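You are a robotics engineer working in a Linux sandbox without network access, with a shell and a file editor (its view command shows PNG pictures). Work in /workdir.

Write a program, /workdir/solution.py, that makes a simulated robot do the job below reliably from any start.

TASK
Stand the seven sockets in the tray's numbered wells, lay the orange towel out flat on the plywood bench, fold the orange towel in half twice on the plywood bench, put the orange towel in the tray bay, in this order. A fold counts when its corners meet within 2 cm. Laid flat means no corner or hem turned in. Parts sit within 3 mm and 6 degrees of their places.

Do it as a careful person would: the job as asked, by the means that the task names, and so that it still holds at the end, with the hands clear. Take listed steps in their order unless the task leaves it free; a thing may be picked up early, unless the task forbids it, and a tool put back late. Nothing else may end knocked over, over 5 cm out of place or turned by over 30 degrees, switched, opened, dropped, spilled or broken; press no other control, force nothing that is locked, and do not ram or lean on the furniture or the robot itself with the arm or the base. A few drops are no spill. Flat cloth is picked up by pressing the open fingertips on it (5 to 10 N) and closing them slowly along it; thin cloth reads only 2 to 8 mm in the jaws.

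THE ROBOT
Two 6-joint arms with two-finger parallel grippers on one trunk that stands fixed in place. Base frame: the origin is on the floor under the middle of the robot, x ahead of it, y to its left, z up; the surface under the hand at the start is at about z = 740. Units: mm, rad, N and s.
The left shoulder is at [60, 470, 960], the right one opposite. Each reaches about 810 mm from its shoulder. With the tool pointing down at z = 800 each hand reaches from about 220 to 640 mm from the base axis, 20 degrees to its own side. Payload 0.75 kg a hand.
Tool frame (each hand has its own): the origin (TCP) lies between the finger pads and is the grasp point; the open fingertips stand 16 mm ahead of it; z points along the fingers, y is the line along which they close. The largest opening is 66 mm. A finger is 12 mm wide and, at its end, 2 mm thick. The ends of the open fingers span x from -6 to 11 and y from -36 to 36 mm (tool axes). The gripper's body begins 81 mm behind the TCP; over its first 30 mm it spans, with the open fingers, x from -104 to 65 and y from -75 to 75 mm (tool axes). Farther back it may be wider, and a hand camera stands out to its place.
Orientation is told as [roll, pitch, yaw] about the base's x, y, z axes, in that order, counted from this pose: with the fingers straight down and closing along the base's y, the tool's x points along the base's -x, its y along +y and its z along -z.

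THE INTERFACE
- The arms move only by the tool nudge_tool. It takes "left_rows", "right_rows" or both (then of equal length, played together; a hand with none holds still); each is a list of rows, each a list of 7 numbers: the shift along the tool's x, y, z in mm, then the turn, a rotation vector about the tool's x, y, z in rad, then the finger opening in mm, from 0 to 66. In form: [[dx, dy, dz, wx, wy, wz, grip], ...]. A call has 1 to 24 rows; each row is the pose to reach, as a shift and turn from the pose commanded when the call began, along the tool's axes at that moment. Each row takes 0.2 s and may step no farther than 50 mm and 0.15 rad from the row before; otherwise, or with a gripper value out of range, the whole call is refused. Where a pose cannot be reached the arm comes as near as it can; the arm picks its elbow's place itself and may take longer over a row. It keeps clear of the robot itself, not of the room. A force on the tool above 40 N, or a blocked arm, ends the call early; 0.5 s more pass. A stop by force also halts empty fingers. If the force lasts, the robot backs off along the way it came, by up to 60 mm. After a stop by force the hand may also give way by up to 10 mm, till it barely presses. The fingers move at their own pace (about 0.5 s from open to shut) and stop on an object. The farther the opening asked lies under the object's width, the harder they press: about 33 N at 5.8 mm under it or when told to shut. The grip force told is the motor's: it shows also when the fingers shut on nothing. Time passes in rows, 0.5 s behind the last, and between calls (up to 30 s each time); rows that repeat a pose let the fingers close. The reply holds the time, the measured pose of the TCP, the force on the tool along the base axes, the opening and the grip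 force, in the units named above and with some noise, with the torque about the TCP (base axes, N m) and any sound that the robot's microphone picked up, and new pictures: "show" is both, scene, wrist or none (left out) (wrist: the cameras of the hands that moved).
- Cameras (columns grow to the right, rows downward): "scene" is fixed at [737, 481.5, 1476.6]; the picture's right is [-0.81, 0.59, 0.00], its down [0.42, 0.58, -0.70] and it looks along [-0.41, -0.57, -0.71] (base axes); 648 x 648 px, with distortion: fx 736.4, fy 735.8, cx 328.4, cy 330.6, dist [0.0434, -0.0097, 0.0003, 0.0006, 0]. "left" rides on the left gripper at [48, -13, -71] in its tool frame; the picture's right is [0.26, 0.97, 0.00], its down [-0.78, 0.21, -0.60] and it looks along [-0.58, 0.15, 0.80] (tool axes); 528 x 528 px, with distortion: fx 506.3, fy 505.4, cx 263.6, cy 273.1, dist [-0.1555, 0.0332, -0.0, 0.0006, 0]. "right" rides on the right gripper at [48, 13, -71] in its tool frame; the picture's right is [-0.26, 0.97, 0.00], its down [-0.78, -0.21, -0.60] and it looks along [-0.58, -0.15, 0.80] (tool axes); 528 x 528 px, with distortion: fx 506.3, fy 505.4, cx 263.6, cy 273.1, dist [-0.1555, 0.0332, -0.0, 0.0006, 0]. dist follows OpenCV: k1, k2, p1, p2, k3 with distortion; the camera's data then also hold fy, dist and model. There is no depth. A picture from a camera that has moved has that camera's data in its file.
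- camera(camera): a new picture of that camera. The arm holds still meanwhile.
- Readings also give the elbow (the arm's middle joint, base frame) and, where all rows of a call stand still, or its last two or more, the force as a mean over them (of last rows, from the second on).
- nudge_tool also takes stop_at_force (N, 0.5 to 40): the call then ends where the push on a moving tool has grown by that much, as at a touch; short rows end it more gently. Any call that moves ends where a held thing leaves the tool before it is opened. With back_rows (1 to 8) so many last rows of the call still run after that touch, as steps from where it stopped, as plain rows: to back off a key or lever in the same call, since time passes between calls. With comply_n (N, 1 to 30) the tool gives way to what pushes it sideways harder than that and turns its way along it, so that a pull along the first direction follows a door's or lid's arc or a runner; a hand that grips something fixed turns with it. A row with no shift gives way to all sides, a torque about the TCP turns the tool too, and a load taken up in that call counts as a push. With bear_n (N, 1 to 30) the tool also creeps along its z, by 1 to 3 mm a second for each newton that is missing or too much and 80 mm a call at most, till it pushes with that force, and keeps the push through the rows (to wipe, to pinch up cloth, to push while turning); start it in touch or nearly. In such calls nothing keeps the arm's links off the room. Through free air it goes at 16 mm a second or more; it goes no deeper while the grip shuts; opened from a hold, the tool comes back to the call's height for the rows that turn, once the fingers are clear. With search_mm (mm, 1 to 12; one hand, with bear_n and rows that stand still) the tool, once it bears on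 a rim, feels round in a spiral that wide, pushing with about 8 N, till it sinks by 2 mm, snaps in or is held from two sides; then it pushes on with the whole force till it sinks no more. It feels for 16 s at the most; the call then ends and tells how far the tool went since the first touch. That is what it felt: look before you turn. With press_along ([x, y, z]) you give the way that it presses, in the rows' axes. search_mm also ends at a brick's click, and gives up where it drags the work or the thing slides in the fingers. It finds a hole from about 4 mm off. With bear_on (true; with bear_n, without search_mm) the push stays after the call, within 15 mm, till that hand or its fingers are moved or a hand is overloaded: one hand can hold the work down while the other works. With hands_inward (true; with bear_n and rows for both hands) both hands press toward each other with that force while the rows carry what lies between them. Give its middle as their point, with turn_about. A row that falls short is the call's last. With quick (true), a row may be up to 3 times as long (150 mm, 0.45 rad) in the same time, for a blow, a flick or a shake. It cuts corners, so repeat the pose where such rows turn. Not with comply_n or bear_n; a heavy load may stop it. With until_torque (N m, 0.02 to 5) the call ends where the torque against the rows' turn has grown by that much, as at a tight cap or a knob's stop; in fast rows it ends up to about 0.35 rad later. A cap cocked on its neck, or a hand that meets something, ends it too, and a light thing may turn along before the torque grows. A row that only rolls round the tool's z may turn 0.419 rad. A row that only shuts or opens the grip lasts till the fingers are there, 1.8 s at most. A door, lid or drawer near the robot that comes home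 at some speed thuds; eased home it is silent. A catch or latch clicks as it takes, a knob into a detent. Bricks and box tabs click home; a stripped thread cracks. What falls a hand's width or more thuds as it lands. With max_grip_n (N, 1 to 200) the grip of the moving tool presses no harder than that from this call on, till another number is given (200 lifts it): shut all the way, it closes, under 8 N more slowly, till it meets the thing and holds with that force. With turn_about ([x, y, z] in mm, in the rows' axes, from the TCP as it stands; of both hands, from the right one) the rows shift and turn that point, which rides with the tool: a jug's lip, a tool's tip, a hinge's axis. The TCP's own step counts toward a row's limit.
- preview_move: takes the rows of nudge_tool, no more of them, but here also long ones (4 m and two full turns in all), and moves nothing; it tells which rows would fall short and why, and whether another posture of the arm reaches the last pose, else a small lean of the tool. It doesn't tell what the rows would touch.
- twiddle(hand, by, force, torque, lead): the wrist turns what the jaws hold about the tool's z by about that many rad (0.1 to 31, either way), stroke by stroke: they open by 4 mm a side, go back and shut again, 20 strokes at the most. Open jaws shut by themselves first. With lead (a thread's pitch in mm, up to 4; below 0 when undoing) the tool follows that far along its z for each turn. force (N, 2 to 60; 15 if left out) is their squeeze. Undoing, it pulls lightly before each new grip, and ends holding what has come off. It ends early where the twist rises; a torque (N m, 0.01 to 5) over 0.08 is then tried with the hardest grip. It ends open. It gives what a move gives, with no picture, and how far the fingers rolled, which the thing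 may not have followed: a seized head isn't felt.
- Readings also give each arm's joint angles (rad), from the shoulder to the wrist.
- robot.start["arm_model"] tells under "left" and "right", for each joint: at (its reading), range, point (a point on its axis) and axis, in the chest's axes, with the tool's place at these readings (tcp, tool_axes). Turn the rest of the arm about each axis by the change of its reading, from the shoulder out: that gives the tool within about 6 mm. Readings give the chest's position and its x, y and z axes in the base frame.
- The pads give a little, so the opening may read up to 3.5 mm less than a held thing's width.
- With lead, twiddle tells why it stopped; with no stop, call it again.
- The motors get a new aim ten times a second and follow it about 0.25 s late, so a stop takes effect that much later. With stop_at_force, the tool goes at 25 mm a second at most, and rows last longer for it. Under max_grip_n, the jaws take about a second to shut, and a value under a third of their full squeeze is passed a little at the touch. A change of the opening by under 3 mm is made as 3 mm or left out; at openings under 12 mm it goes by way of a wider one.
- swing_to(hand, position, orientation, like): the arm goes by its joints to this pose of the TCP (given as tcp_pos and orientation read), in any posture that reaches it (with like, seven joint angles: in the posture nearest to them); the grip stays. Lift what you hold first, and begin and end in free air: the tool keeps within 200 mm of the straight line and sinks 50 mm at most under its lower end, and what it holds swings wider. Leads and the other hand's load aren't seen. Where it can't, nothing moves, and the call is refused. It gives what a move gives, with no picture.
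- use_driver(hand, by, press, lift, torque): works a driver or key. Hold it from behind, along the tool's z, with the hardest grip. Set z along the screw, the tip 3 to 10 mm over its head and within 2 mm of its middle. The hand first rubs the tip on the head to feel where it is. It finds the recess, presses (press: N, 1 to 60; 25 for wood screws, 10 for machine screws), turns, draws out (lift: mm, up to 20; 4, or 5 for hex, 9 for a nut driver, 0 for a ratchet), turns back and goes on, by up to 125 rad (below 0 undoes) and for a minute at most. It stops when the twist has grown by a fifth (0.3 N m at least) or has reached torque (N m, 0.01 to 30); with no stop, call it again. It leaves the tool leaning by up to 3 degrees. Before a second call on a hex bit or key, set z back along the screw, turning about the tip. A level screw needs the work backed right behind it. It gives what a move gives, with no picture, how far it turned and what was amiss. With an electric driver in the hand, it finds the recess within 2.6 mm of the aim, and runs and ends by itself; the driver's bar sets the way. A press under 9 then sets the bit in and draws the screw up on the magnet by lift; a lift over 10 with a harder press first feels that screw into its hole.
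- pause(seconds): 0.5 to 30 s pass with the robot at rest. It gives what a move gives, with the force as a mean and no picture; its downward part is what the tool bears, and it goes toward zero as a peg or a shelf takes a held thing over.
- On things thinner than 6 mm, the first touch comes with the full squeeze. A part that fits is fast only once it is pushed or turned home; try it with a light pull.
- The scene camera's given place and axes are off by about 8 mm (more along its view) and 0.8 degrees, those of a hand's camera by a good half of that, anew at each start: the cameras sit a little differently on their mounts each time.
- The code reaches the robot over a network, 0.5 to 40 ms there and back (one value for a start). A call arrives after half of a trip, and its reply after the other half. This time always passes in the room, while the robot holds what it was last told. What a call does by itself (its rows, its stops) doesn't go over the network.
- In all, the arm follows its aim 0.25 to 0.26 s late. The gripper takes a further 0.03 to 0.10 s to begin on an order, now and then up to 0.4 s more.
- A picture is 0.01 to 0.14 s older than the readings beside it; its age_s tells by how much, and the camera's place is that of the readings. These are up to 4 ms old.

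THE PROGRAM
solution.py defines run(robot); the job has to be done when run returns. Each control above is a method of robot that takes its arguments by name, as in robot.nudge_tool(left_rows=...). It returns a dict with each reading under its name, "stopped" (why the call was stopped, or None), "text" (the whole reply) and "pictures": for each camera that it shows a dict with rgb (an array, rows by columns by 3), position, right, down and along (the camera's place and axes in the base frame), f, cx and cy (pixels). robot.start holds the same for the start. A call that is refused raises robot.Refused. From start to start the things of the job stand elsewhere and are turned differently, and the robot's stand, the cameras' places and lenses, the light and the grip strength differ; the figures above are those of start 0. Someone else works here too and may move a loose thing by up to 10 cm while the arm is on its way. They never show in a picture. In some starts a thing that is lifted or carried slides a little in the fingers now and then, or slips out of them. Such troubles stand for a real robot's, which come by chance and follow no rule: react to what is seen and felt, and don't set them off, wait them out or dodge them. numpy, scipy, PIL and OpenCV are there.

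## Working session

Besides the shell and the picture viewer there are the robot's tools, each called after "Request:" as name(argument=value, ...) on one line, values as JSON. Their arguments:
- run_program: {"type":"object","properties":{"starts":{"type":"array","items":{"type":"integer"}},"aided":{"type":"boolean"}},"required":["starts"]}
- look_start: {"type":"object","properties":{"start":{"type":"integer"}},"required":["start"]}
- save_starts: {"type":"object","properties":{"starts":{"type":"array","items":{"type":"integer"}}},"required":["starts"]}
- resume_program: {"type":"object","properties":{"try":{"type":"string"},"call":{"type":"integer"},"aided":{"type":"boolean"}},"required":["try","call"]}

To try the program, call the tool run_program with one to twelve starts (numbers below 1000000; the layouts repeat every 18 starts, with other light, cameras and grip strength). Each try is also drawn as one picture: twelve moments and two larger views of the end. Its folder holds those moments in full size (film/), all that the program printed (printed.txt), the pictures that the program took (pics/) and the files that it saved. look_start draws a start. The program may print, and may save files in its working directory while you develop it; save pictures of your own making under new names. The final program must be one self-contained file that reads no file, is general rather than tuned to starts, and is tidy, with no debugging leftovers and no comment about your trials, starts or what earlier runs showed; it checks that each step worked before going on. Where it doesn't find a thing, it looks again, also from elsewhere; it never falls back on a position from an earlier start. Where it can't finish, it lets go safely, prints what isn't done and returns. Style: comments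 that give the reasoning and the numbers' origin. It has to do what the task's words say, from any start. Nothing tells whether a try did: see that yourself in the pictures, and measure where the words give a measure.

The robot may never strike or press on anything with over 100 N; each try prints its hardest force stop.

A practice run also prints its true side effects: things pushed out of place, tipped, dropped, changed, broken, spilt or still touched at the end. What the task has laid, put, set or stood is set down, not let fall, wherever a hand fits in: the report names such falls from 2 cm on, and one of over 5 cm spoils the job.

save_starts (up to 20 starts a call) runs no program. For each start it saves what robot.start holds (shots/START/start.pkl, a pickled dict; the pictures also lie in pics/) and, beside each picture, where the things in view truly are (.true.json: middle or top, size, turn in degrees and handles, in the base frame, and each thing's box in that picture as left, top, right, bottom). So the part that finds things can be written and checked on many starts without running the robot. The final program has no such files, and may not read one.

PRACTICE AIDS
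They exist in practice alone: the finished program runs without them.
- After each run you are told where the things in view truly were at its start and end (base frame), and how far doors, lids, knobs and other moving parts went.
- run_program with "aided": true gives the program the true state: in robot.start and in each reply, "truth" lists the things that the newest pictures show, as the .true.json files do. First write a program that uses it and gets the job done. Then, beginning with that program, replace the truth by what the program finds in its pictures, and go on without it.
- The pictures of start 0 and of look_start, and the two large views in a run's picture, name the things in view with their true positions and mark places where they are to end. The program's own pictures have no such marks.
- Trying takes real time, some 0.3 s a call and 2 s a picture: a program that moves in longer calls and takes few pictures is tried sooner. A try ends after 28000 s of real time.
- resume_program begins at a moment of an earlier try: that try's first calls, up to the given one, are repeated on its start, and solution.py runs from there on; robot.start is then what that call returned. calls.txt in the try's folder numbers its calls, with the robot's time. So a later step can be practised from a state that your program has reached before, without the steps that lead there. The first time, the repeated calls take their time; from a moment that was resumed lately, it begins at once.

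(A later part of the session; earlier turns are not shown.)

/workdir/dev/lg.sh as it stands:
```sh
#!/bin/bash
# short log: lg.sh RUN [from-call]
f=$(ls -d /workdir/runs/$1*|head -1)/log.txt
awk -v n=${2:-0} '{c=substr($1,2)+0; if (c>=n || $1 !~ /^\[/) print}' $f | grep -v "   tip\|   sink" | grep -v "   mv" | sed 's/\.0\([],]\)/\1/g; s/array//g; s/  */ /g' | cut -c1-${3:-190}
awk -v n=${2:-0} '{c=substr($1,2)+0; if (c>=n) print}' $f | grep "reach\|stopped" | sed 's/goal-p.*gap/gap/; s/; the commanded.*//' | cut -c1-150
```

```bash
cd /workdir/dev; ./lg.sh 045_start80 0 170 | awk '{c=substr($1,2)+0; if (c>=185 && c<=242) print}' | head -50; echo; ./lg.sh 045_start75 0 150 | awk '{c=substr($1,2)+0; if (c>=185 && c<=413) print}' | grep -i "11\|stuck" | head -70
```

```text
[187 238s] pick miss [ 0.9 0.6 -0.2]
[190 244s] in hand 0.60 foot [ 7.7 3.2 23.2] change [-2.3 3.5 10.8] 19.94
[190 244s] tray 27
[215 264s] in hand 0.65 foot [ 7.3 3.2 24.5] change [-0.5 0. 1.3] 0.65
[215 264s] tray 22
[240 284s] in hand 0.51 foot [10.2 2.9 21.7] change [ 2.9 -0.3 -2.8] 0.84
[240 284s] STUCK there is no room to put a socket down
[241 289s] CHECKPOINT sockets 241

[204 267s] mouth 11 [0.47, 0.5] -0.60
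[206 272s] mouth 11 [0.64, 0.49] 0.71
[206 272s] TRANSFER 11 [296.4 103.2 747.7] [1. 0.1 0. ] to [302.7 13.2 748.1] [ 0.7 -0.7 0. ] left
[211 282s] review 44 [ -0.3 -98.2 0. ]
[211 282s] check 11 0.00 [0. 0. 0.] 0.02
[211 282s] check 13 0.00 [0. 0. 0.] 0.02
[211 282s] check 15 0.12 [ 2.3 -2.7 -1.4] 5.05
[211 282s] check 17 0.80 [-0.7 -0.8 0.4] 1.60
[211 282s] check 19 0.80 [-0.9 0.1 1.9] 0.49
[211 282s] check 22 0.81 [-0.3 -0.2 1.1] 1.86
[211 282s] check 24 0.78 [0. 0.2 0.1] 2.52
[213 284s] check 11 0.55 [ 0.5 -3.6 -3.3] 5.18
[215 286s] patch [314. 105.] [36. 10.] [(11, 0.5), (11, 0.5)]
[217 288s] patch [314. 105.] [36. 10.] [(11, 0.5), (11, 0.5)]
[217 288s] patch [314. 106.] [36. 11.] [(11, 0.49), (11, 0.54)]
[219 290s] patch [314. 105.] [36. 10.] [(11, 0.5), (11, 0.5)]
[219 290s] patch [314. 106.] [36. 11.] [(11, 0.49), (11, 0.54)]
[219 290s] patch [314. 104.] [37. 11.] [(11, 0.43), (11, 0.48)]
[222 296s] patch [314. 105.] [36. 10.] [(11, 0.5), (11, 0.5)]
[222 296s] patch [314. 106.] [36. 11.] [(11, 0.49), (11, 0.54)]
[222 296s] patch [314. 104.] [37. 11.] [(11, 0.43), (11, 0.48)]
[222 296s] patch [314. 104.] [35. 10.] [(11, 0.55), (11, 0.56)]
[224 298s] patch [314. 105.] [36. 10.] [(11, 0.5), (11, 0.5)]
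[224 298s] patch [314. 106.] [36. 11.] [(11, 0.49), (11, 0.54)]
[224 298s] patch [314. 104.] [37. 11.] [(11, 0.43), (11, 0.48)]
[224 298s] patch [314. 104.] [35. 10.] [(11, 0.55), (11, 0.56)]
[227 303s] patch [314. 105.] [36. 10.] [(11, 0.5), (11, 0.5)]
[227 303s] patch [314. 106.] [36. 11.] [(11, 0.49), (11, 0.54)]
[227 303s] patch [314. 104.] [37. 11.] [(11, 0.43), (11, 0.48)]
[227 303s] patch [314. 104.] [35. 10.] [(11, 0.55), (11, 0.56)]
[229 306s] patch [314. 105.] [36. 10.] [(11, 0.5), (11, 0.5)]
[229 306s] patch [314. 106.] [36. 11.] [(11, 0.49), (11, 0.54)]
[229 306s] patch [314. 104.] [37. 11.] [(11, 0.43), (11, 0.48)]
[229 306s] patch [314. 104.] [35. 10.] [(11, 0.55), (11, 0.56)]
[229 306s] patch [314. 104.] [36. 11.] [(11, 0.48), (11, 0.46)]
[231 308s] patch [314. 105.] [36. 10.] [(11, 0.5), (11, 0.5)]
[231 308s] patch [314. 106.] [36. 11.] [(11, 0.49), (11, 0.54)]
[231 308s] patch [314. 104.] [37. 11.] [(11, 0.43), (11, 0.48)]
[231 308s] patch [314. 104.] [35. 10.] [(11, 0.55), (11, 0.56)]
[231 308s] patch [314. 104.] [36. 11.] [(11, 0.48), (11, 0.46)]
[233 311s] patch [314. 105.] [36. 10.] [(11, 0.5), (11, 0.5)]
[233 311s] patch [314. 106.] [36. 11.] [(11, 0.49), (11, 0.54)]
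[233 311s] patch [314. 104.] [37. 11.] [(11, 0.43), (11, 0.48)]
[233 311s] patch [314. 104.] [35. 10.] [(11, 0.55), (11, 0.56)]
[233 311s] patch [314. 104.] [36. 11.] [(11, 0.48), (11, 0.46)]
[233 311s] survey [485.8 193.2 770. ] []
[235 315s] survey [485.8 53.2 770. ] [(11, ([410.3, 206.9]), np.float64(0.69), 0)]
[235 315s] TRANSFER 11 [410.3 206.9 762.2] [0. 0. 1.] to [406.9 243.9 748. ] [0. 0. 1.] left
[240 328s] check 11 0.18 [-0.8 1.6 1.9] 5.37
[242 330s] check 11 0.64 [-0.4 -3.5 -3.5] 7.07
[244 332s] patch [281. 251.] [13. 36.] [(11, 0.03), (11, 0.04)]
[244 332s] patch [314. 106.] [37. 11.] [(11, 0.47), (11, 0.5)]
[246 334s] patch [281. 251.] [13. 36.] [(11, 0.03), (11, 0.04)]
[246 334s] patch [314. 106.] [37. 11.] [(11, 0.47), (11, 0.5)]
[246 334s] patch [256. 415.] [57. 9.] [(11, 0.13), (11, 0.14)]
[246 334s] patch [313. 106.] [36. 11.] [(11, 0.54), (11, 0.55)]
[248 336s] patch [281. 251.] [13. 36.] [(11, 0.03), (11, 0.04)]
[248 336s] patch [314. 106.] [37. 11.] [(11, 0.47), (11, 0.5)]
[248 336s] patch [256. 415.] [57. 9.] [(11, 0.13), (11, 0.14)]
[248 336s] patch [313. 106.] [36. 11.] [(11, 0.54), (11, 0.55)]
[248 336s] patch [314. 105.] [35. 10.] [(11, 0.48), (11, 0.49)]
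[251 344s] patch [281. 251.] [13. 36.] [(11, 0.03), (11, 0.04)]
[251 344s] patch [314. 106.] [37. 11.] [(11, 0.47), (11, 0.5)]
[251 344s] patch [256. 415.] [57. 9.] [(11, 0.13), (11, 0.14)]
[251 344s] patch [313. 106.] [36. 11.] [(11, 0.54), (11, 0.55)]
[251 344s] patch [314. 105.] [35. 10.] [(11, 0.48), (11, 0.49)]
[251 344s] patch [314. 104.] [35. 11.] [(11, 0.6), (11, 0.58)]
[253 347s] patch [281. 251.] [13. 36.] [(11, 0.03), (11, 0.04)]
[253 347s] patch [314. 106.] [37. 11.] [(11, 0.47), (11, 0.5)]
[253 347s] patch [256. 415.] [57. 9.] [(11, 0.13), (11, 0.14)]
```

```bash
cd /workdir; ls; wc -l src/*.py; ls dev
```

```text
__pycache__
dev
log.txt
pics
runs
shots
solution.py
src
src_bak_1430
src_bak_1630
src_bak_1640
src_bak_1745
src_bak_1815
src_bak_1945
src_bak_2030
start0
   281 src/a_geometry.py
   250 src/b_arm.py
   204 src/c_tray.py
   140 src/d_cell.py
   519 src/e_sockets.py
   677 src/f_towel.py
  2071 total
base0.py
bp.py
bp2.py
c1.py
c2.py
c3.py
c4.py
c5.py
c6.py
c7.py
e1.py
e2.py
e3.py
e4.py
e5.py
e6.py
e_seat.py
e_size.py
e_size2.py
e_spot.py
f1.py
f2.py
f3.py
harness.py
j1.py
lg.sh
lib.py
m1.py
m2.py
m3.py
m4.py
mk.sh
mock.py
n1.py
n2.py
n3.py
names.py
p1.py
plot.py
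q.py
q10.py
q11.py
q12.py
q2.py
q3.py
q4.py
q5.py
q6.py
q7.py
q8.py
q9.py
queue.json
r1.py
r2.py
r3.py
res.sh
s1.py
s2.py
s3.py
s4.py
sc.py
sl.sh
stack.py
sum.sh
t1.py
t10.py
t11.py
t12.py
t13.py
t14.py
t15.py
t16.py
t2.py
t3.py
t4.py
t5.py
t6.py
t7.py
t8.py
t9.py
tl.sh
tw.py
two.sh
v1.py
v2.py
v3.py
vis.py
z.py
zc.py
zt.py
```

```bash
cd /workdir; cat src/a_geometry.py src/b_arm.py
```

```text
import cv2
import numpy as np
from scipy import ndimage
from scipy.spatial.transform import Rotation

# ======================================================================================
# Geometry and pictures
# ======================================================================================

BENCH = 740.0                       # height of the bench top; calibration takes up any offset
TIP = 16.0                          # the fingertips stand this far ahead of the TCP
OPEN = 66.0                         # largest opening of the fingers
UP = np.array([0.0, 0.0, 1.0])
FINGERS_DOWN = np.diag([-1.0, 1.0, -1.0])   # tool axes (columns) at roll = pitch = yaw = 0


class Stuck(Exception):
    """A step cannot be finished; the text says why."""


def norm(v):
    return float(np.linalg.norm(v))


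def unit(v):
    return np.asarray(v, float) / max(norm(v), 1e-9)


def turn(vector):
    """Rotation matrix of a rotation vector."""
    return cv2.Rodrigues(np.array(vector, float))[0]


def turn_vector(matrix):
    return Rotation.from_matrix(matrix).as_rotvec()


def heading(angle):
    """Level unit vector at this angle from the base's x."""
    return np.array([np.cos(angle), np.sin(angle), 0.0])


def bearing(v):
    return float(np.arctan2(v[1], v[0]))


def wrap(angle, period=2 * np.pi):
    return (angle + period / 2) % period - period / 2


def at(xy, z):
    return np.array([xy[0], xy[1], z], float)


def tool_axes(yaw, lean=0.0, towards=None):
    """Fingers down and turned by yaw, then leant so that they point towards a bearing.

    Leaning towards the yaw itself (the default) keeps the closing line level.
    """
    towards = yaw if towards is None else towards
    return turn(lean * heading(towards - np.pi / 2)) @ turn(yaw * UP) @ FINGERS_DOWN


def lean_and_yaw(axes):
    """The inverse of tool_axes: the lean as a rotation vector, and the yaw."""
    swing = np.cross(-UP, axes[:, 2])
    lean = unit(swing) * np.arctan2(norm(swing), -axes[2, 2])
    return lean, bearing((turn(-lean) @ axes @ FINGERS_DOWN)[:, 0])


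def peaks(scores, apart, least=-np.inf):
    """Indices of a map's local maxima, the highest first."""
    found = np.argwhere((scores == ndimage.maximum_filter(scores, 2 * apart + 1)) & (scores > least))
    return sorted(map(tuple, found), key=lambda index: -scores[index])


class View:
    """A picture with its camera's place (pos), axes (rows: right, down, along) and lens."""

    def __init__(self, data):
        self.rgb = np.asarray(data["rgb"])
        self.pos = np.array(data["position"], float)
        self.axes = Rotation.from_matrix([data["right"], data["down"], data["along"]]).as_matrix()
        self.focal = np.array([data["f"], data.get("fy", data["f"])], float)
        self.centre = np.array([data["cx"], data["cy"]], float)
        self.dist = np.array(data.get("dist", np.zeros(5)), float)
        self.free = np.ones(self.rgb.shape[:2], bool)   # False where the fingers hide the room
        self.edge_maps = {}

    def placed(self, pos, axes):
        other = object.__new__(View)
        other.__dict__.update(self.__dict__, pos=pos, axes=axes)
        return other

    def moved(self, step, pivot):
        """The camera turned by step[:3] about pivot and shifted by step[3:]."""
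        spin = turn(step[:3])
        return self.placed(pivot + spin @ (self.pos - pivot) + step[3:], self.axes @ spin.T)

    def project(self, points):
        """Pixels of points; those behind the camera or far off its axis land far outside."""
        local = (np.asarray(points, float) - self.pos) @ self.axes.T
        depth = np.maximum(local[..., 2], 1e-3)
        x, y = local[..., 0] / depth, local[..., 1] / depth
        outside = x * x + y * y > 1.0
        x, y = np.where(outside, 0, x), np.where(outside, 0, y)
        k1, k2, p1, p2, k3 = self.dist
        r = x * x + y * y
        bulge = 1 + r * (k1 + r * (k2 + r * k3))
        bent = np.stack([x * bulge + 2 * p1 * x * y + p2 * (r + 2 * x * x),
                         y * bulge + 2 * p2 * x * y + p1 * (r + 2 * y * y)], -1)
        return np.where(outside[..., None], -1e4, bent * self.focal + self.centre)

    def rays(self, pixels):
        bent = (np.reshape(pixels, (-1, 1, 2)) - self.centre) / self.focal
        flat = cv2.undistortPoints(bent.astype(float), np.eye(3), self.dist)[:, 0]
        return (np.c_[flat, np.ones(len(flat))] @ self.axes).reshape(np.shape(pixels)[:-1] + (3,))

    def hit(self, pixels, z):
        """Where the pixels' rays meet the level plane at height z."""
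        rays = self.rays(pixels)
        return self.pos + rays * (z - self.pos[2]) / rays[..., 2:]

    def sees(self, pixels, margin=2):
        rows, columns = self.free.shape
        u, v = np.moveaxis(np.rint(pixels).astype(int), -1, 0)
        inside = (u >= margin) & (u < columns - margin) & (v >= margin) & (v < rows - margin)
        return inside & self.free[np.clip(v, 0, rows - 1), np.clip(u, 0, columns - 1)]

    def hide(self, points, margin=5):
        """Mark what lies behind a convex body, given by points on it, as not seen."""
        pixels = self.project(points).reshape(-1, 2)
        pixels = pixels[pixels[:, 0] > -1e3].astype(np.int32)
        if len(pixels) > 2:
            body, hull = np.zeros(self.free.shape, np.uint8), cv2.convexHull(pixels)
            cv2.polylines(cv2.fillConvexPoly(body, hull, 1), [hull], True, 1, 2 * margin)
            self.free = self.free & (body == 0)

    def resample(self, points, image=None):
        """The picture (or a map of its size) at a grid of points, and which of them it shows."""
        pixels = self.project(points).astype(np.float32)
        image = self.rgb if image is None else image
        values = cv2.remap(image, pixels[..., 0], pixels[..., 1], cv2.INTER_LINEAR,
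                           borderMode=cv2.BORDER_REPLICATE)
        return values, self.sees(pixels)

    def rectified(self, grid, z):
        """The picture as a map of the level plane at height z; it has no camera."""
        flat = self.placed(None, None)
        (flat.rgb, flat.free), flat.edge_maps = self.resample(grid.points(z)), {}
        return flat

    def grey(self):
        grey = cv2.GaussianBlur(self.rgb.astype(np.float32) @ np.float32([0.45, 0.35, 0.2]), (0, 0), 0.7)
        return grey / max(float(np.median(grey[self.free])), 20.0)

    def redness(self, blur=1.0):
        """Hue between yellow (0) and red (1): about 0.4 for plywood, 0.65 for tray and towel."""
        r, g, b = cv2.split(cv2.GaussianBlur(self.rgb.astype(np.float32), (0, 0), blur))
        return np.clip((r - g) / np.maximum(r - b, 0.15 * r + 4), 0, 1)

    def orange(self, tray):
        """0 on plywood and about 1 on the towel, by the ratio of red to green.

        Where red is overexposed that ratio fails, but the towel still has less blue than wood.
        """
        r, g, b = cv2.split(cv2.GaussianBlur(self.rgb.astype(np.float32), (0, 0), 0.8) + 6)
        red, yellow = np.log(r / g * (285 - g) / (285 - r)), np.log(g / b)     # 285 undoes the roll-off in bright places
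        beside = self.placed(self.pos, self.axes)
        beside.hide(np.linspace(tray.corners()[:, None], tray.corners(), 12), 3)
        plywood = beside.free & (red > 0.25) & (red < 0.7)
        wood_red, wood_yellow = (np.median(red[plywood]), np.median(yellow[plywood])) if plywood.sum() > 2000 else (0.5, 0.33)
        orange = np.minimum((red - wood_red) / 1.1, (r - g - 28) / 50 + np.maximum(235 - r, 0) / 40)
        orange = np.maximum(orange, np.clip((r - 240) / 20, 0, 1) * (yellow - wood_yellow - 0.08) / 0.2)
        return np.where(beside.free, orange, (orange - 0.38) / 0.62).astype(np.float32)    # the tray's wood reads 0.2 to 0.5

    def edges(self, blur):
        """Each pixel's edge as a complex number: strength (0 to 1) and its normal's angle doubled."""
        if blur not in self.edge_maps:
            r, g, b = cv2.split(cv2.GaussianBlur(np.log(self.rgb + np.float32(20)), (0, 0), blur))
            slopes = [cv2.Sobel(c, -1, 1, 0) + 1j * cv2.Sobel(c, -1, 0, 1) for c in ((r + g + b) / 3, r - b)]
            doubled = (slopes[0] ** 2 + 2 * slopes[1] ** 2) * (blur / 8) ** 2
            strength = np.sqrt(np.abs(doubled)) + 1e-6
            self.edge_maps[blur] = doubled / (strength * (strength + 0.03))
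        return self.edge_maps[blur]

    def agreement(self, points, ahead, blur):
        """How well rows of model edges (from points to ahead) lie on the picture's: -1 to 1."""
        pixels, edges = self.project(points), self.edges(blur)
        normal = (self.project(ahead) - pixels) @ [1j, -1]
        u, v = np.moveaxis(pixels.astype(np.float32), -1, 0)
        found = cv2.remap(np.dstack([edges.real, edges.imag]).astype(np.float32), u, v, cv2.INTER_LINEAR) @ [1, 1j]
        return ((found * normal.conj() ** 2).real / (np.abs(normal) ** 2 + 1e-9) * self.sees(pixels)).mean(-1)


class Grid:
    """A rectangle of the bench, sampled so that map[i, j] lies at low + step * (i, j)."""

    def __init__(self, low, high, step):
        self.low, self.step = np.array(low[:2], float), step
        self.shape = tuple(int(n) for n in np.ceil((np.array(high[:2]) - self.low) / step) + 1)

    def points(self, z):
        xy = self.place(np.stack(np.indices(self.shape), -1))
        return np.dstack([xy, np.full(self.shape, float(z))])

    def place(self, index):
        return self.low + self.step * np.asarray(index, float)

    def index(self, points):
        return (np.asarray(points)[..., :2] - self.low) / self.step

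    def read(self, values, points, outside=0.0):
        index = np.moveaxis(np.atleast_2d(self.index(points)), -1, 0)
        found = ndimage.map_coordinates(np.asarray(values, np.float32), index, order=1, cval=outside)
        return found.reshape(np.shape(points)[:-1])


class Outline:
    """Sample points of a model's edges, each with the edge's direction and a way across it."""

    def __init__(self):
        self.points, self.along, self.across = np.zeros((3, 0, 3))

    def add(self, points, along, across):
        self.points = np.vstack([self.points, points])
        self.along = np.vstack([self.along, np.broadcast_to(along, np.shape(points))])
        self.across = np.vstack([self.across, np.broadcast_to(across, np.shape(points))])

    def line(self, a, b, across, count, trim=0.08):
        part = np.linspace(trim, 1 - trim, count)[:, None]
        self.add((1 - part) * a + part * b, unit(np.subtract(b, a)), across)

    def circle(self, centre, radius, count, axes=np.eye(3)):
        angle = np.arange(count) * 2 * np.pi / count
        out = np.c_[np.cos(angle), np.sin(angle), 0 * angle] @ axes.T
        self.add(centre + radius * out, np.cross(axes[:, 2], out), out)

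    def seek(self, view, image, reach, rising=True):
        """Look across each point, up to reach pixels either way, for the image's edge.

        With rising, only edges count at which the image grows in the direction across.
        Returns the edges' pixels, their normals and their strength (0 where there is none).
        """
        pixels = view.project(self.points)
        tangent = view.project(self.points + 0.3 * self.along) - pixels
        normal = tangent[:, ::-1] * [1, -1] / (np.linalg.norm(tangent, axis=1)[:, None] + 1e-9)
        side = ((view.project(self.points + 0.3 * self.across) - pixels) * normal).sum(1)
        normal *= np.sign(side)[:, None]
        offsets = np.arange(-reach - 1.5, reach + 1.6, 0.5)
        probes = pixels[:, None] + offsets[:, None] * normal[:, None]
        slide = normal[:, None, ::-1] * [1, -1]     # averaging along the edge quietens the grain
        profile = sum(ndimage.map_coordinates(image, np.moveaxis(probes + k * slide, -1, 0)[::-1], order=1)
                      for k in (-1, 0, 1)) / 3
        slope = profile[:, 4:] - profile[:, :-4]
        slope = slope if rising else np.abs(slope)
        rows, peak = np.arange(len(slope)), slope[:, 1:-1].argmax(1) + 1
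        before, top, after = slope[rows, peak - 1], slope[rows, peak], slope[rows, peak + 1]
        fine = np.clip(0.5 * (before - after) / (before - 2 * top + after - 1e-9), -1, 1)
        offset = offsets[peak + 2] + 0.5 * fine
        found = view.sees(probes[:, 0]) & view.sees(probes[:, -1]) & (top >= before) & (top >= after)
        return pixels + offset[:, None] * normal, normal, np.where(found, np.maximum(top, 0), 0)


def robust_fit(misses, start, spread, width):
    """Improve parameters so that misses(parameters), in pixels, vanish.

    Misses well beyond width count as outliers; spread is how far from zero each parameter is
    expected. Returns the parameters, the misses left and the data's information matrix.
    """
    first = misses(start)
    slopes = np.array([(misses(start + 1e-2 * step) - first) / 1e-2 for step in np.diag(spread)]).T
    left = first
    for stage in (2.0, 1.5, 1.2, 1.0, 1.0):
        weight = 1 / (1 + (left / (width * stage)) ** 2) ** 2
        information = slopes.T @ (slopes * weight[:, None])
        step = -np.linalg.solve(information + np.eye(len(start)), slopes.T @ (first * weight) + start / spread)
        left = first + slopes @ step
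    return start + step * spread, left, information / np.outer(spread, spread)


# ======================================================================================
# The arms
# ======================================================================================

# Tool axes (columns) in the frame of the last link, whose x runs along the fingers.
LINK_TO_TOOL = np.array([[0.0, 0, 1], [0, 1, 0], [-1, 0, 0]])
X_AXIS, Y_AXIS = np.eye(3)[:2]
ROW_MM, ROW_RAD, ROWS = 46.0, 0.135, 24     # a little under nudge_tool's limits

# What lies between the readings and the truth, with the spread to be expected of each.
# Shoulder and elbow are nearly true; the degrees that the tool is off come from the wrist.
JOINTS, TOOL_SHIFT, BASE_SHIFT, CAMERA_TURN = slice(0, 6), slice(6, 9), slice(9, 12), slice(12, 15)
ERROR_SPREAD = np.r_[[0.01] * 3, [0.04] * 3, [5.0] * 3, 3.0, 3.0, 6.0, [0.007] * 3]


def finger_points(opening):
    """Points on the two fingers, which taper to their tips (tool axes; measured in pictures)."""
    return np.array([[(x * (5.4 + 0.19 * s), side * (opening / 2 + y * (2.5 + 0.45 * s)), TIP - s)
                      for s in range(0, 71, 5) for x in (-1, 0, 1) for y in (0, 0.5, 1)] for side in (-1, 1)])


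class Arm:
    """One arm's kinematics, calibration and last command.

    Poses are (position, axes) of the TCP. A read pose is one as the motors tell it; all
    other poses are true ones, in the frame that the calibration shares between the cameras.
    """

    def __init__(self, name, start):
        self.name = name
        self.side = 1 if name == "left" else -1
        model = start["arm_model"][name]
        shoulder, elbow, wrist = (np.array(model["point"][j]) for j in (1, 3, 5))
        self.shoulder = np.array(start["chest position"]) + shoulder @ np.array(start["chest axes"])
        self.upper, self.fore, self.hand = norm(elbow - shoulder), norm(wrist - elbow), norm(model["tcp"] - wrist)
        self.errors = np.zeros(len(ERROR_SPREAD))
        self.note(start)
        self.command = self.read
        self.grip = OPEN
        # The camera's given mount, and its place as the fingertips in its pictures tell it.
        view = View(start["pictures"][name])
        self.mount_pos = self.read[1].T @ (view.pos - self.read[0])
        self.mount_axes = view.axes @ self.read[1]
        self.camera_pos = self.mount_pos.copy()

    def note(self, reply):
        def field(key):
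            return reply[f"{self.name}_{key}"]
        axes = Rotation.from_euler("xyz", field("orientation")).as_matrix() @ FINGERS_DOWN
        self.read = (np.array(field("tcp_pos"), float), axes)
        self.gap = float(field("finger_gap"))
        self.force = np.array(field("ft_force"), float)

    def angles(self, pos, axes):
        """Swing, rise of upper arm and forearm, and the wrist's roll, bend and spin."""
        wrist = pos - self.hand * axes[:, 2] - self.shoulder
        span = min(norm(wrist), self.upper + self.fore - 0.01)
        rise = np.arctan2(wrist[2], norm(wrist[:2]))

        def corner(near, far):
            return np.arccos(np.clip((near ** 2 + span ** 2 - far ** 2) / (2 * near * span), -1, 1))
        swing, fore = bearing(wrist), rise - corner(self.fore, self.upper)
        m = (turn(swing * UP) @ turn(-fore * Y_AXIS)).T @ axes @ LINK_TO_TOOL.T
        return np.array([swing, rise + corner(self.upper, self.fore), fore, np.arctan2(m[1, 0], -m[2, 0]),
                         np.arccos(np.clip(m[0, 0], -1, 1)), np.arctan2(m[0, 1], m[0, 2])])

    def forward(self, angles):
        swing, upper, fore, roll, bend, spin = angles
        out = self.upper * np.cos(upper) + self.fore * np.cos(fore)
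        wrist = out * heading(swing) + (self.upper * np.sin(upper) + self.fore * np.sin(fore)) * UP
        axes = (turn(swing * UP) @ turn(-fore * Y_AXIS) @ turn(roll * X_AXIS) @ turn(bend * Y_AXIS)
                @ turn(spin * X_AXIS) @ LINK_TO_TOOL)
        return self.shoulder + wrist + self.hand * axes[:, 2], axes

    def true_pose(self, read, errors=None):
        errors = self.errors if errors is None else errors
        pos, axes = self.forward(self.angles(*read) + errors[JOINTS])
        return pos + axes @ errors[TOOL_SHIFT] + errors[BASE_SHIFT], axes

    def read_pose(self, pos, axes):
        pos = pos - axes @ self.errors[TOOL_SHIFT] - self.errors[BASE_SHIFT]
        return self.forward(self.angles(pos, axes) - self.errors[JOINTS])

    @property
    def pose(self):
        """Where the tool is."""
        return self.true_pose(self.read)

    @property
    def goal(self):
        """Where the tool is told to be; the soft joints stop some millimetres off it."""
        return self.true_pose(self.command)

    @property
    def tip(self):
        pos, axes = self.pose
        return pos + TIP * axes[:, 2]

    def calibrated(self, view, errors=None):
        """A picture of this hand's camera, with the camera at its true place."""
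        errors = self.errors if errors is None else errors
        axes = view.axes.T @ self.mount_axes
        pos, axes = self.true_pose((view.pos - axes @ self.mount_pos, axes), errors)
        return view.placed(pos + axes @ self.camera_pos, self.mount_axes @ turn(errors[CAMERA_TURN]) @ axes.T)

    def hide_fingers(self, view, opening):
        on_hand = view.placed(self.camera_pos, self.mount_axes)
        for finger in finger_points(opening):
            on_hand.hide(finger, 6)
        view.free = on_hand.free
        return view

    def outward(self, point):
        """Bearing of a point as seen from the shoulder."""
        return bearing(at(point, 0) - self.shoulder)

    def reaches(self, pos, axes, slack=20.0):
        """True if the pose leaves the elbow some slack and the wrist clear of its limits.

        The upper arm stays 0.154 rad over the level at least. The wrist bends by 2.2 rad and
        spins by 3.05 rad at most; nearly straight, its two rolls would swing wildly.
        """
        span = norm(pos - axes @ (self.errors[TOOL_SHIFT] + self.hand * UP) - self.errors[BASE_SHIFT] - self.shoulder)
        if not 200 < span < self.upper + self.fore - slack:
            return False
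        _, upper, _, roll, bend, spin = self.angles(pos, axes)
        return upper > 0.16 + 0.0015 * slack and abs(roll) < 1.3 and 0.25 < bend < 2.05 and abs(spin) < 2.85

    def holding_pose(self, tip, yaw, towards=None, least=0.0, most=1.4, slack=20.0):
        """The most upright pose that brings the fingertips to a point, or None."""
        for lean in np.arange(least, most + 1e-6, 0.02):
            axes = tool_axes(yaw, lean, towards)
            if self.reaches(tip - TIP * axes[:, 2], axes, slack):
                return tip - TIP * axes[:, 2], axes
        return None

    def glide(self, start, end, step=ROW_MM, count=None):
        """Poses along a straight line; the spin keeps within the wrist's range on the way."""
        (lean_a, yaw_a), (lean_b, yaw_b) = lean_and_yaw(start[1]), lean_and_yaw(end[1])
        out_a, out_b = self.outward(start[0]), self.outward(end[0])
        yaw_a, yaw_b = out_a + wrap(yaw_a - out_a), out_b + wrap(yaw_b - out_b)
        sweep = np.hypot(norm(lean_b - lean_a), 1.15 * (yaw_b - yaw_a))
        count = count or max(1, int(np.ceil(max(norm(end[0] - start[0]) / step, sweep / (0.9 * ROW_RAD)))))
        return [(start[0] + k * (end[0] - start[0]),
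                 turn(lean_a + k * (lean_b - lean_a)) @ turn((yaw_a + k * (yaw_b - yaw_a)) * UP) @ FINGERS_DOWN)
                for k in np.arange(1, count + 1) / count]


class Hands:
    """Moves the two arms to true poses and takes calibrated pictures."""

    def __init__(self, robot):
        self.robot = robot
        self.left, self.right = Arm("left", robot.start), Arm("right", robot.start)
        self.arms = (self.left, self.right)
        self.scene_place = None     # the scene camera's true place and axes, once known

    def other(self, arm):
        return self.right if arm is self.left else self.left

    def note(self, reply):
        for arm in self.arms:
            arm.note(reply)
        return reply

    def play(self, paths, grips=None, **options):
        """Run the arms through lists of poses, together. Returns why it stopped, or None.

        grips gives an arm's new opening, as one number or as one for each pose.
        """
        count = max(len(path) for path in paths.values())
        plans = {}
        for arm, path in paths.items():
            grip = np.broadcast_to((grips or {}).get(arm, arm.grip), len(path))
            plan = [(arm.read_pose(*pose), float(np.clip(g, 0, OPEN))) for pose, g in zip(path, grip)]
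            plans[arm] = plan + plan[-1:] * (count - len(plan))
        plans = self.within_limits(plans, 3 if options.get("quick") else 1)
        for first in range(0, len(next(iter(plans.values()))), ROWS):
            rows = {}
            for arm, plan in plans.items():
                pos, axes = arm.command
                rows[arm.name + "_rows"] = [
                    [*map(float, axes.T @ (p - pos)), *map(float, turn_vector(axes.T @ a)), grip]
                    for (p, a), grip in plan[first:first + ROWS]]
                arm.command, arm.grip = plan[first:first + ROWS][-1]
            reply = self.note(self.robot.nudge_tool(**rows, **options))
            dbg_move(self, plans, reply, options)  #DBG
            stopped = reply["stopped"] or ("out of reach" in reply["text"] and "out of reach")
            if stopped or "bear_n" in options:
                for arm in plans:       # the robot has shifted the command to where the tool is
                    arm.command = arm.read
            if stopped:
                return stopped
        return None

    @staticmethod
    def within_limits(plans, pace):
        """Cut rows that are too long into equal parts, alike for both arms."""
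        last = {arm: arm.command for arm in plans}
        out = {arm: [] for arm in plans}
        for rows in zip(*plans.values()):
            steps = {arm: (pose[0] - last[arm][0], turn_vector(pose[1] @ last[arm][1].T))
                     for arm, (pose, _) in zip(plans, rows)}
            parts = 1 + int(max(max(norm(shift) / 49.5, norm(spin) / 0.148) for shift, spin in steps.values()) / pace)
            for arm, (pose, grip) in zip(plans, rows):
                shift, spin = steps[arm]
                out[arm] += [((last[arm][0] + k * shift, turn(k * spin) @ last[arm][1]), grip)
                             for k in np.arange(1, parts + 1) / parts]
                last[arm] = pose
        return out

    def move(self, arm, *poses, grip=None, step=ROW_MM, **options):
        """Move one arm in straight lines through the poses, and let it come to rest."""
        path = [arm.goal]
        for pose in poses:
            path += arm.glide(path[-1], pose, step)
        return self.play({arm: path[1:] + path[-1:]}, None if grip is None else {arm: grip}, **options)

    def creep(self, arm, pose, way, stops, **options):
        """Come to a pose along a direction, halting at these distances before it.

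        Friction leaves the joints behind their command by much the same amount as long as they
        keep their direction, so each step adds the lag that the last one left.
        """
        for distance in stops:
            (pos, axes), (goal_pos, goal_axes) = arm.pose, arm.goal
            self.move(arm, (pose[0] - distance * way + goal_pos - pos, goal_axes @ axes.T @ pose[1]), step=20, **options)
        return arm.pose[0] - pose[0]

    def shift(self, arm, offset, **options):
        pos, axes = arm.goal
        return self.move(arm, (pos + offset, axes), **options)

    def set_grip(self, arm, grip, rows=1, **options):
        return self.play({arm: [arm.goal] * rows}, {arm: grip}, **options)

    def wait(self, seconds):
        self.note(self.robot.pause(seconds=seconds))

    def picture(self, camera):
        return View(self.robot.camera(camera=camera)["pictures"][camera])

    def look(self, arm):
        return arm.hide_fingers(arm.calibrated(self.picture(arm.name)), arm.gap)

    def look_scene(self):
        view = self.picture("scene")
        return view.placed(*self.scene_place) if self.scene_place else view
```

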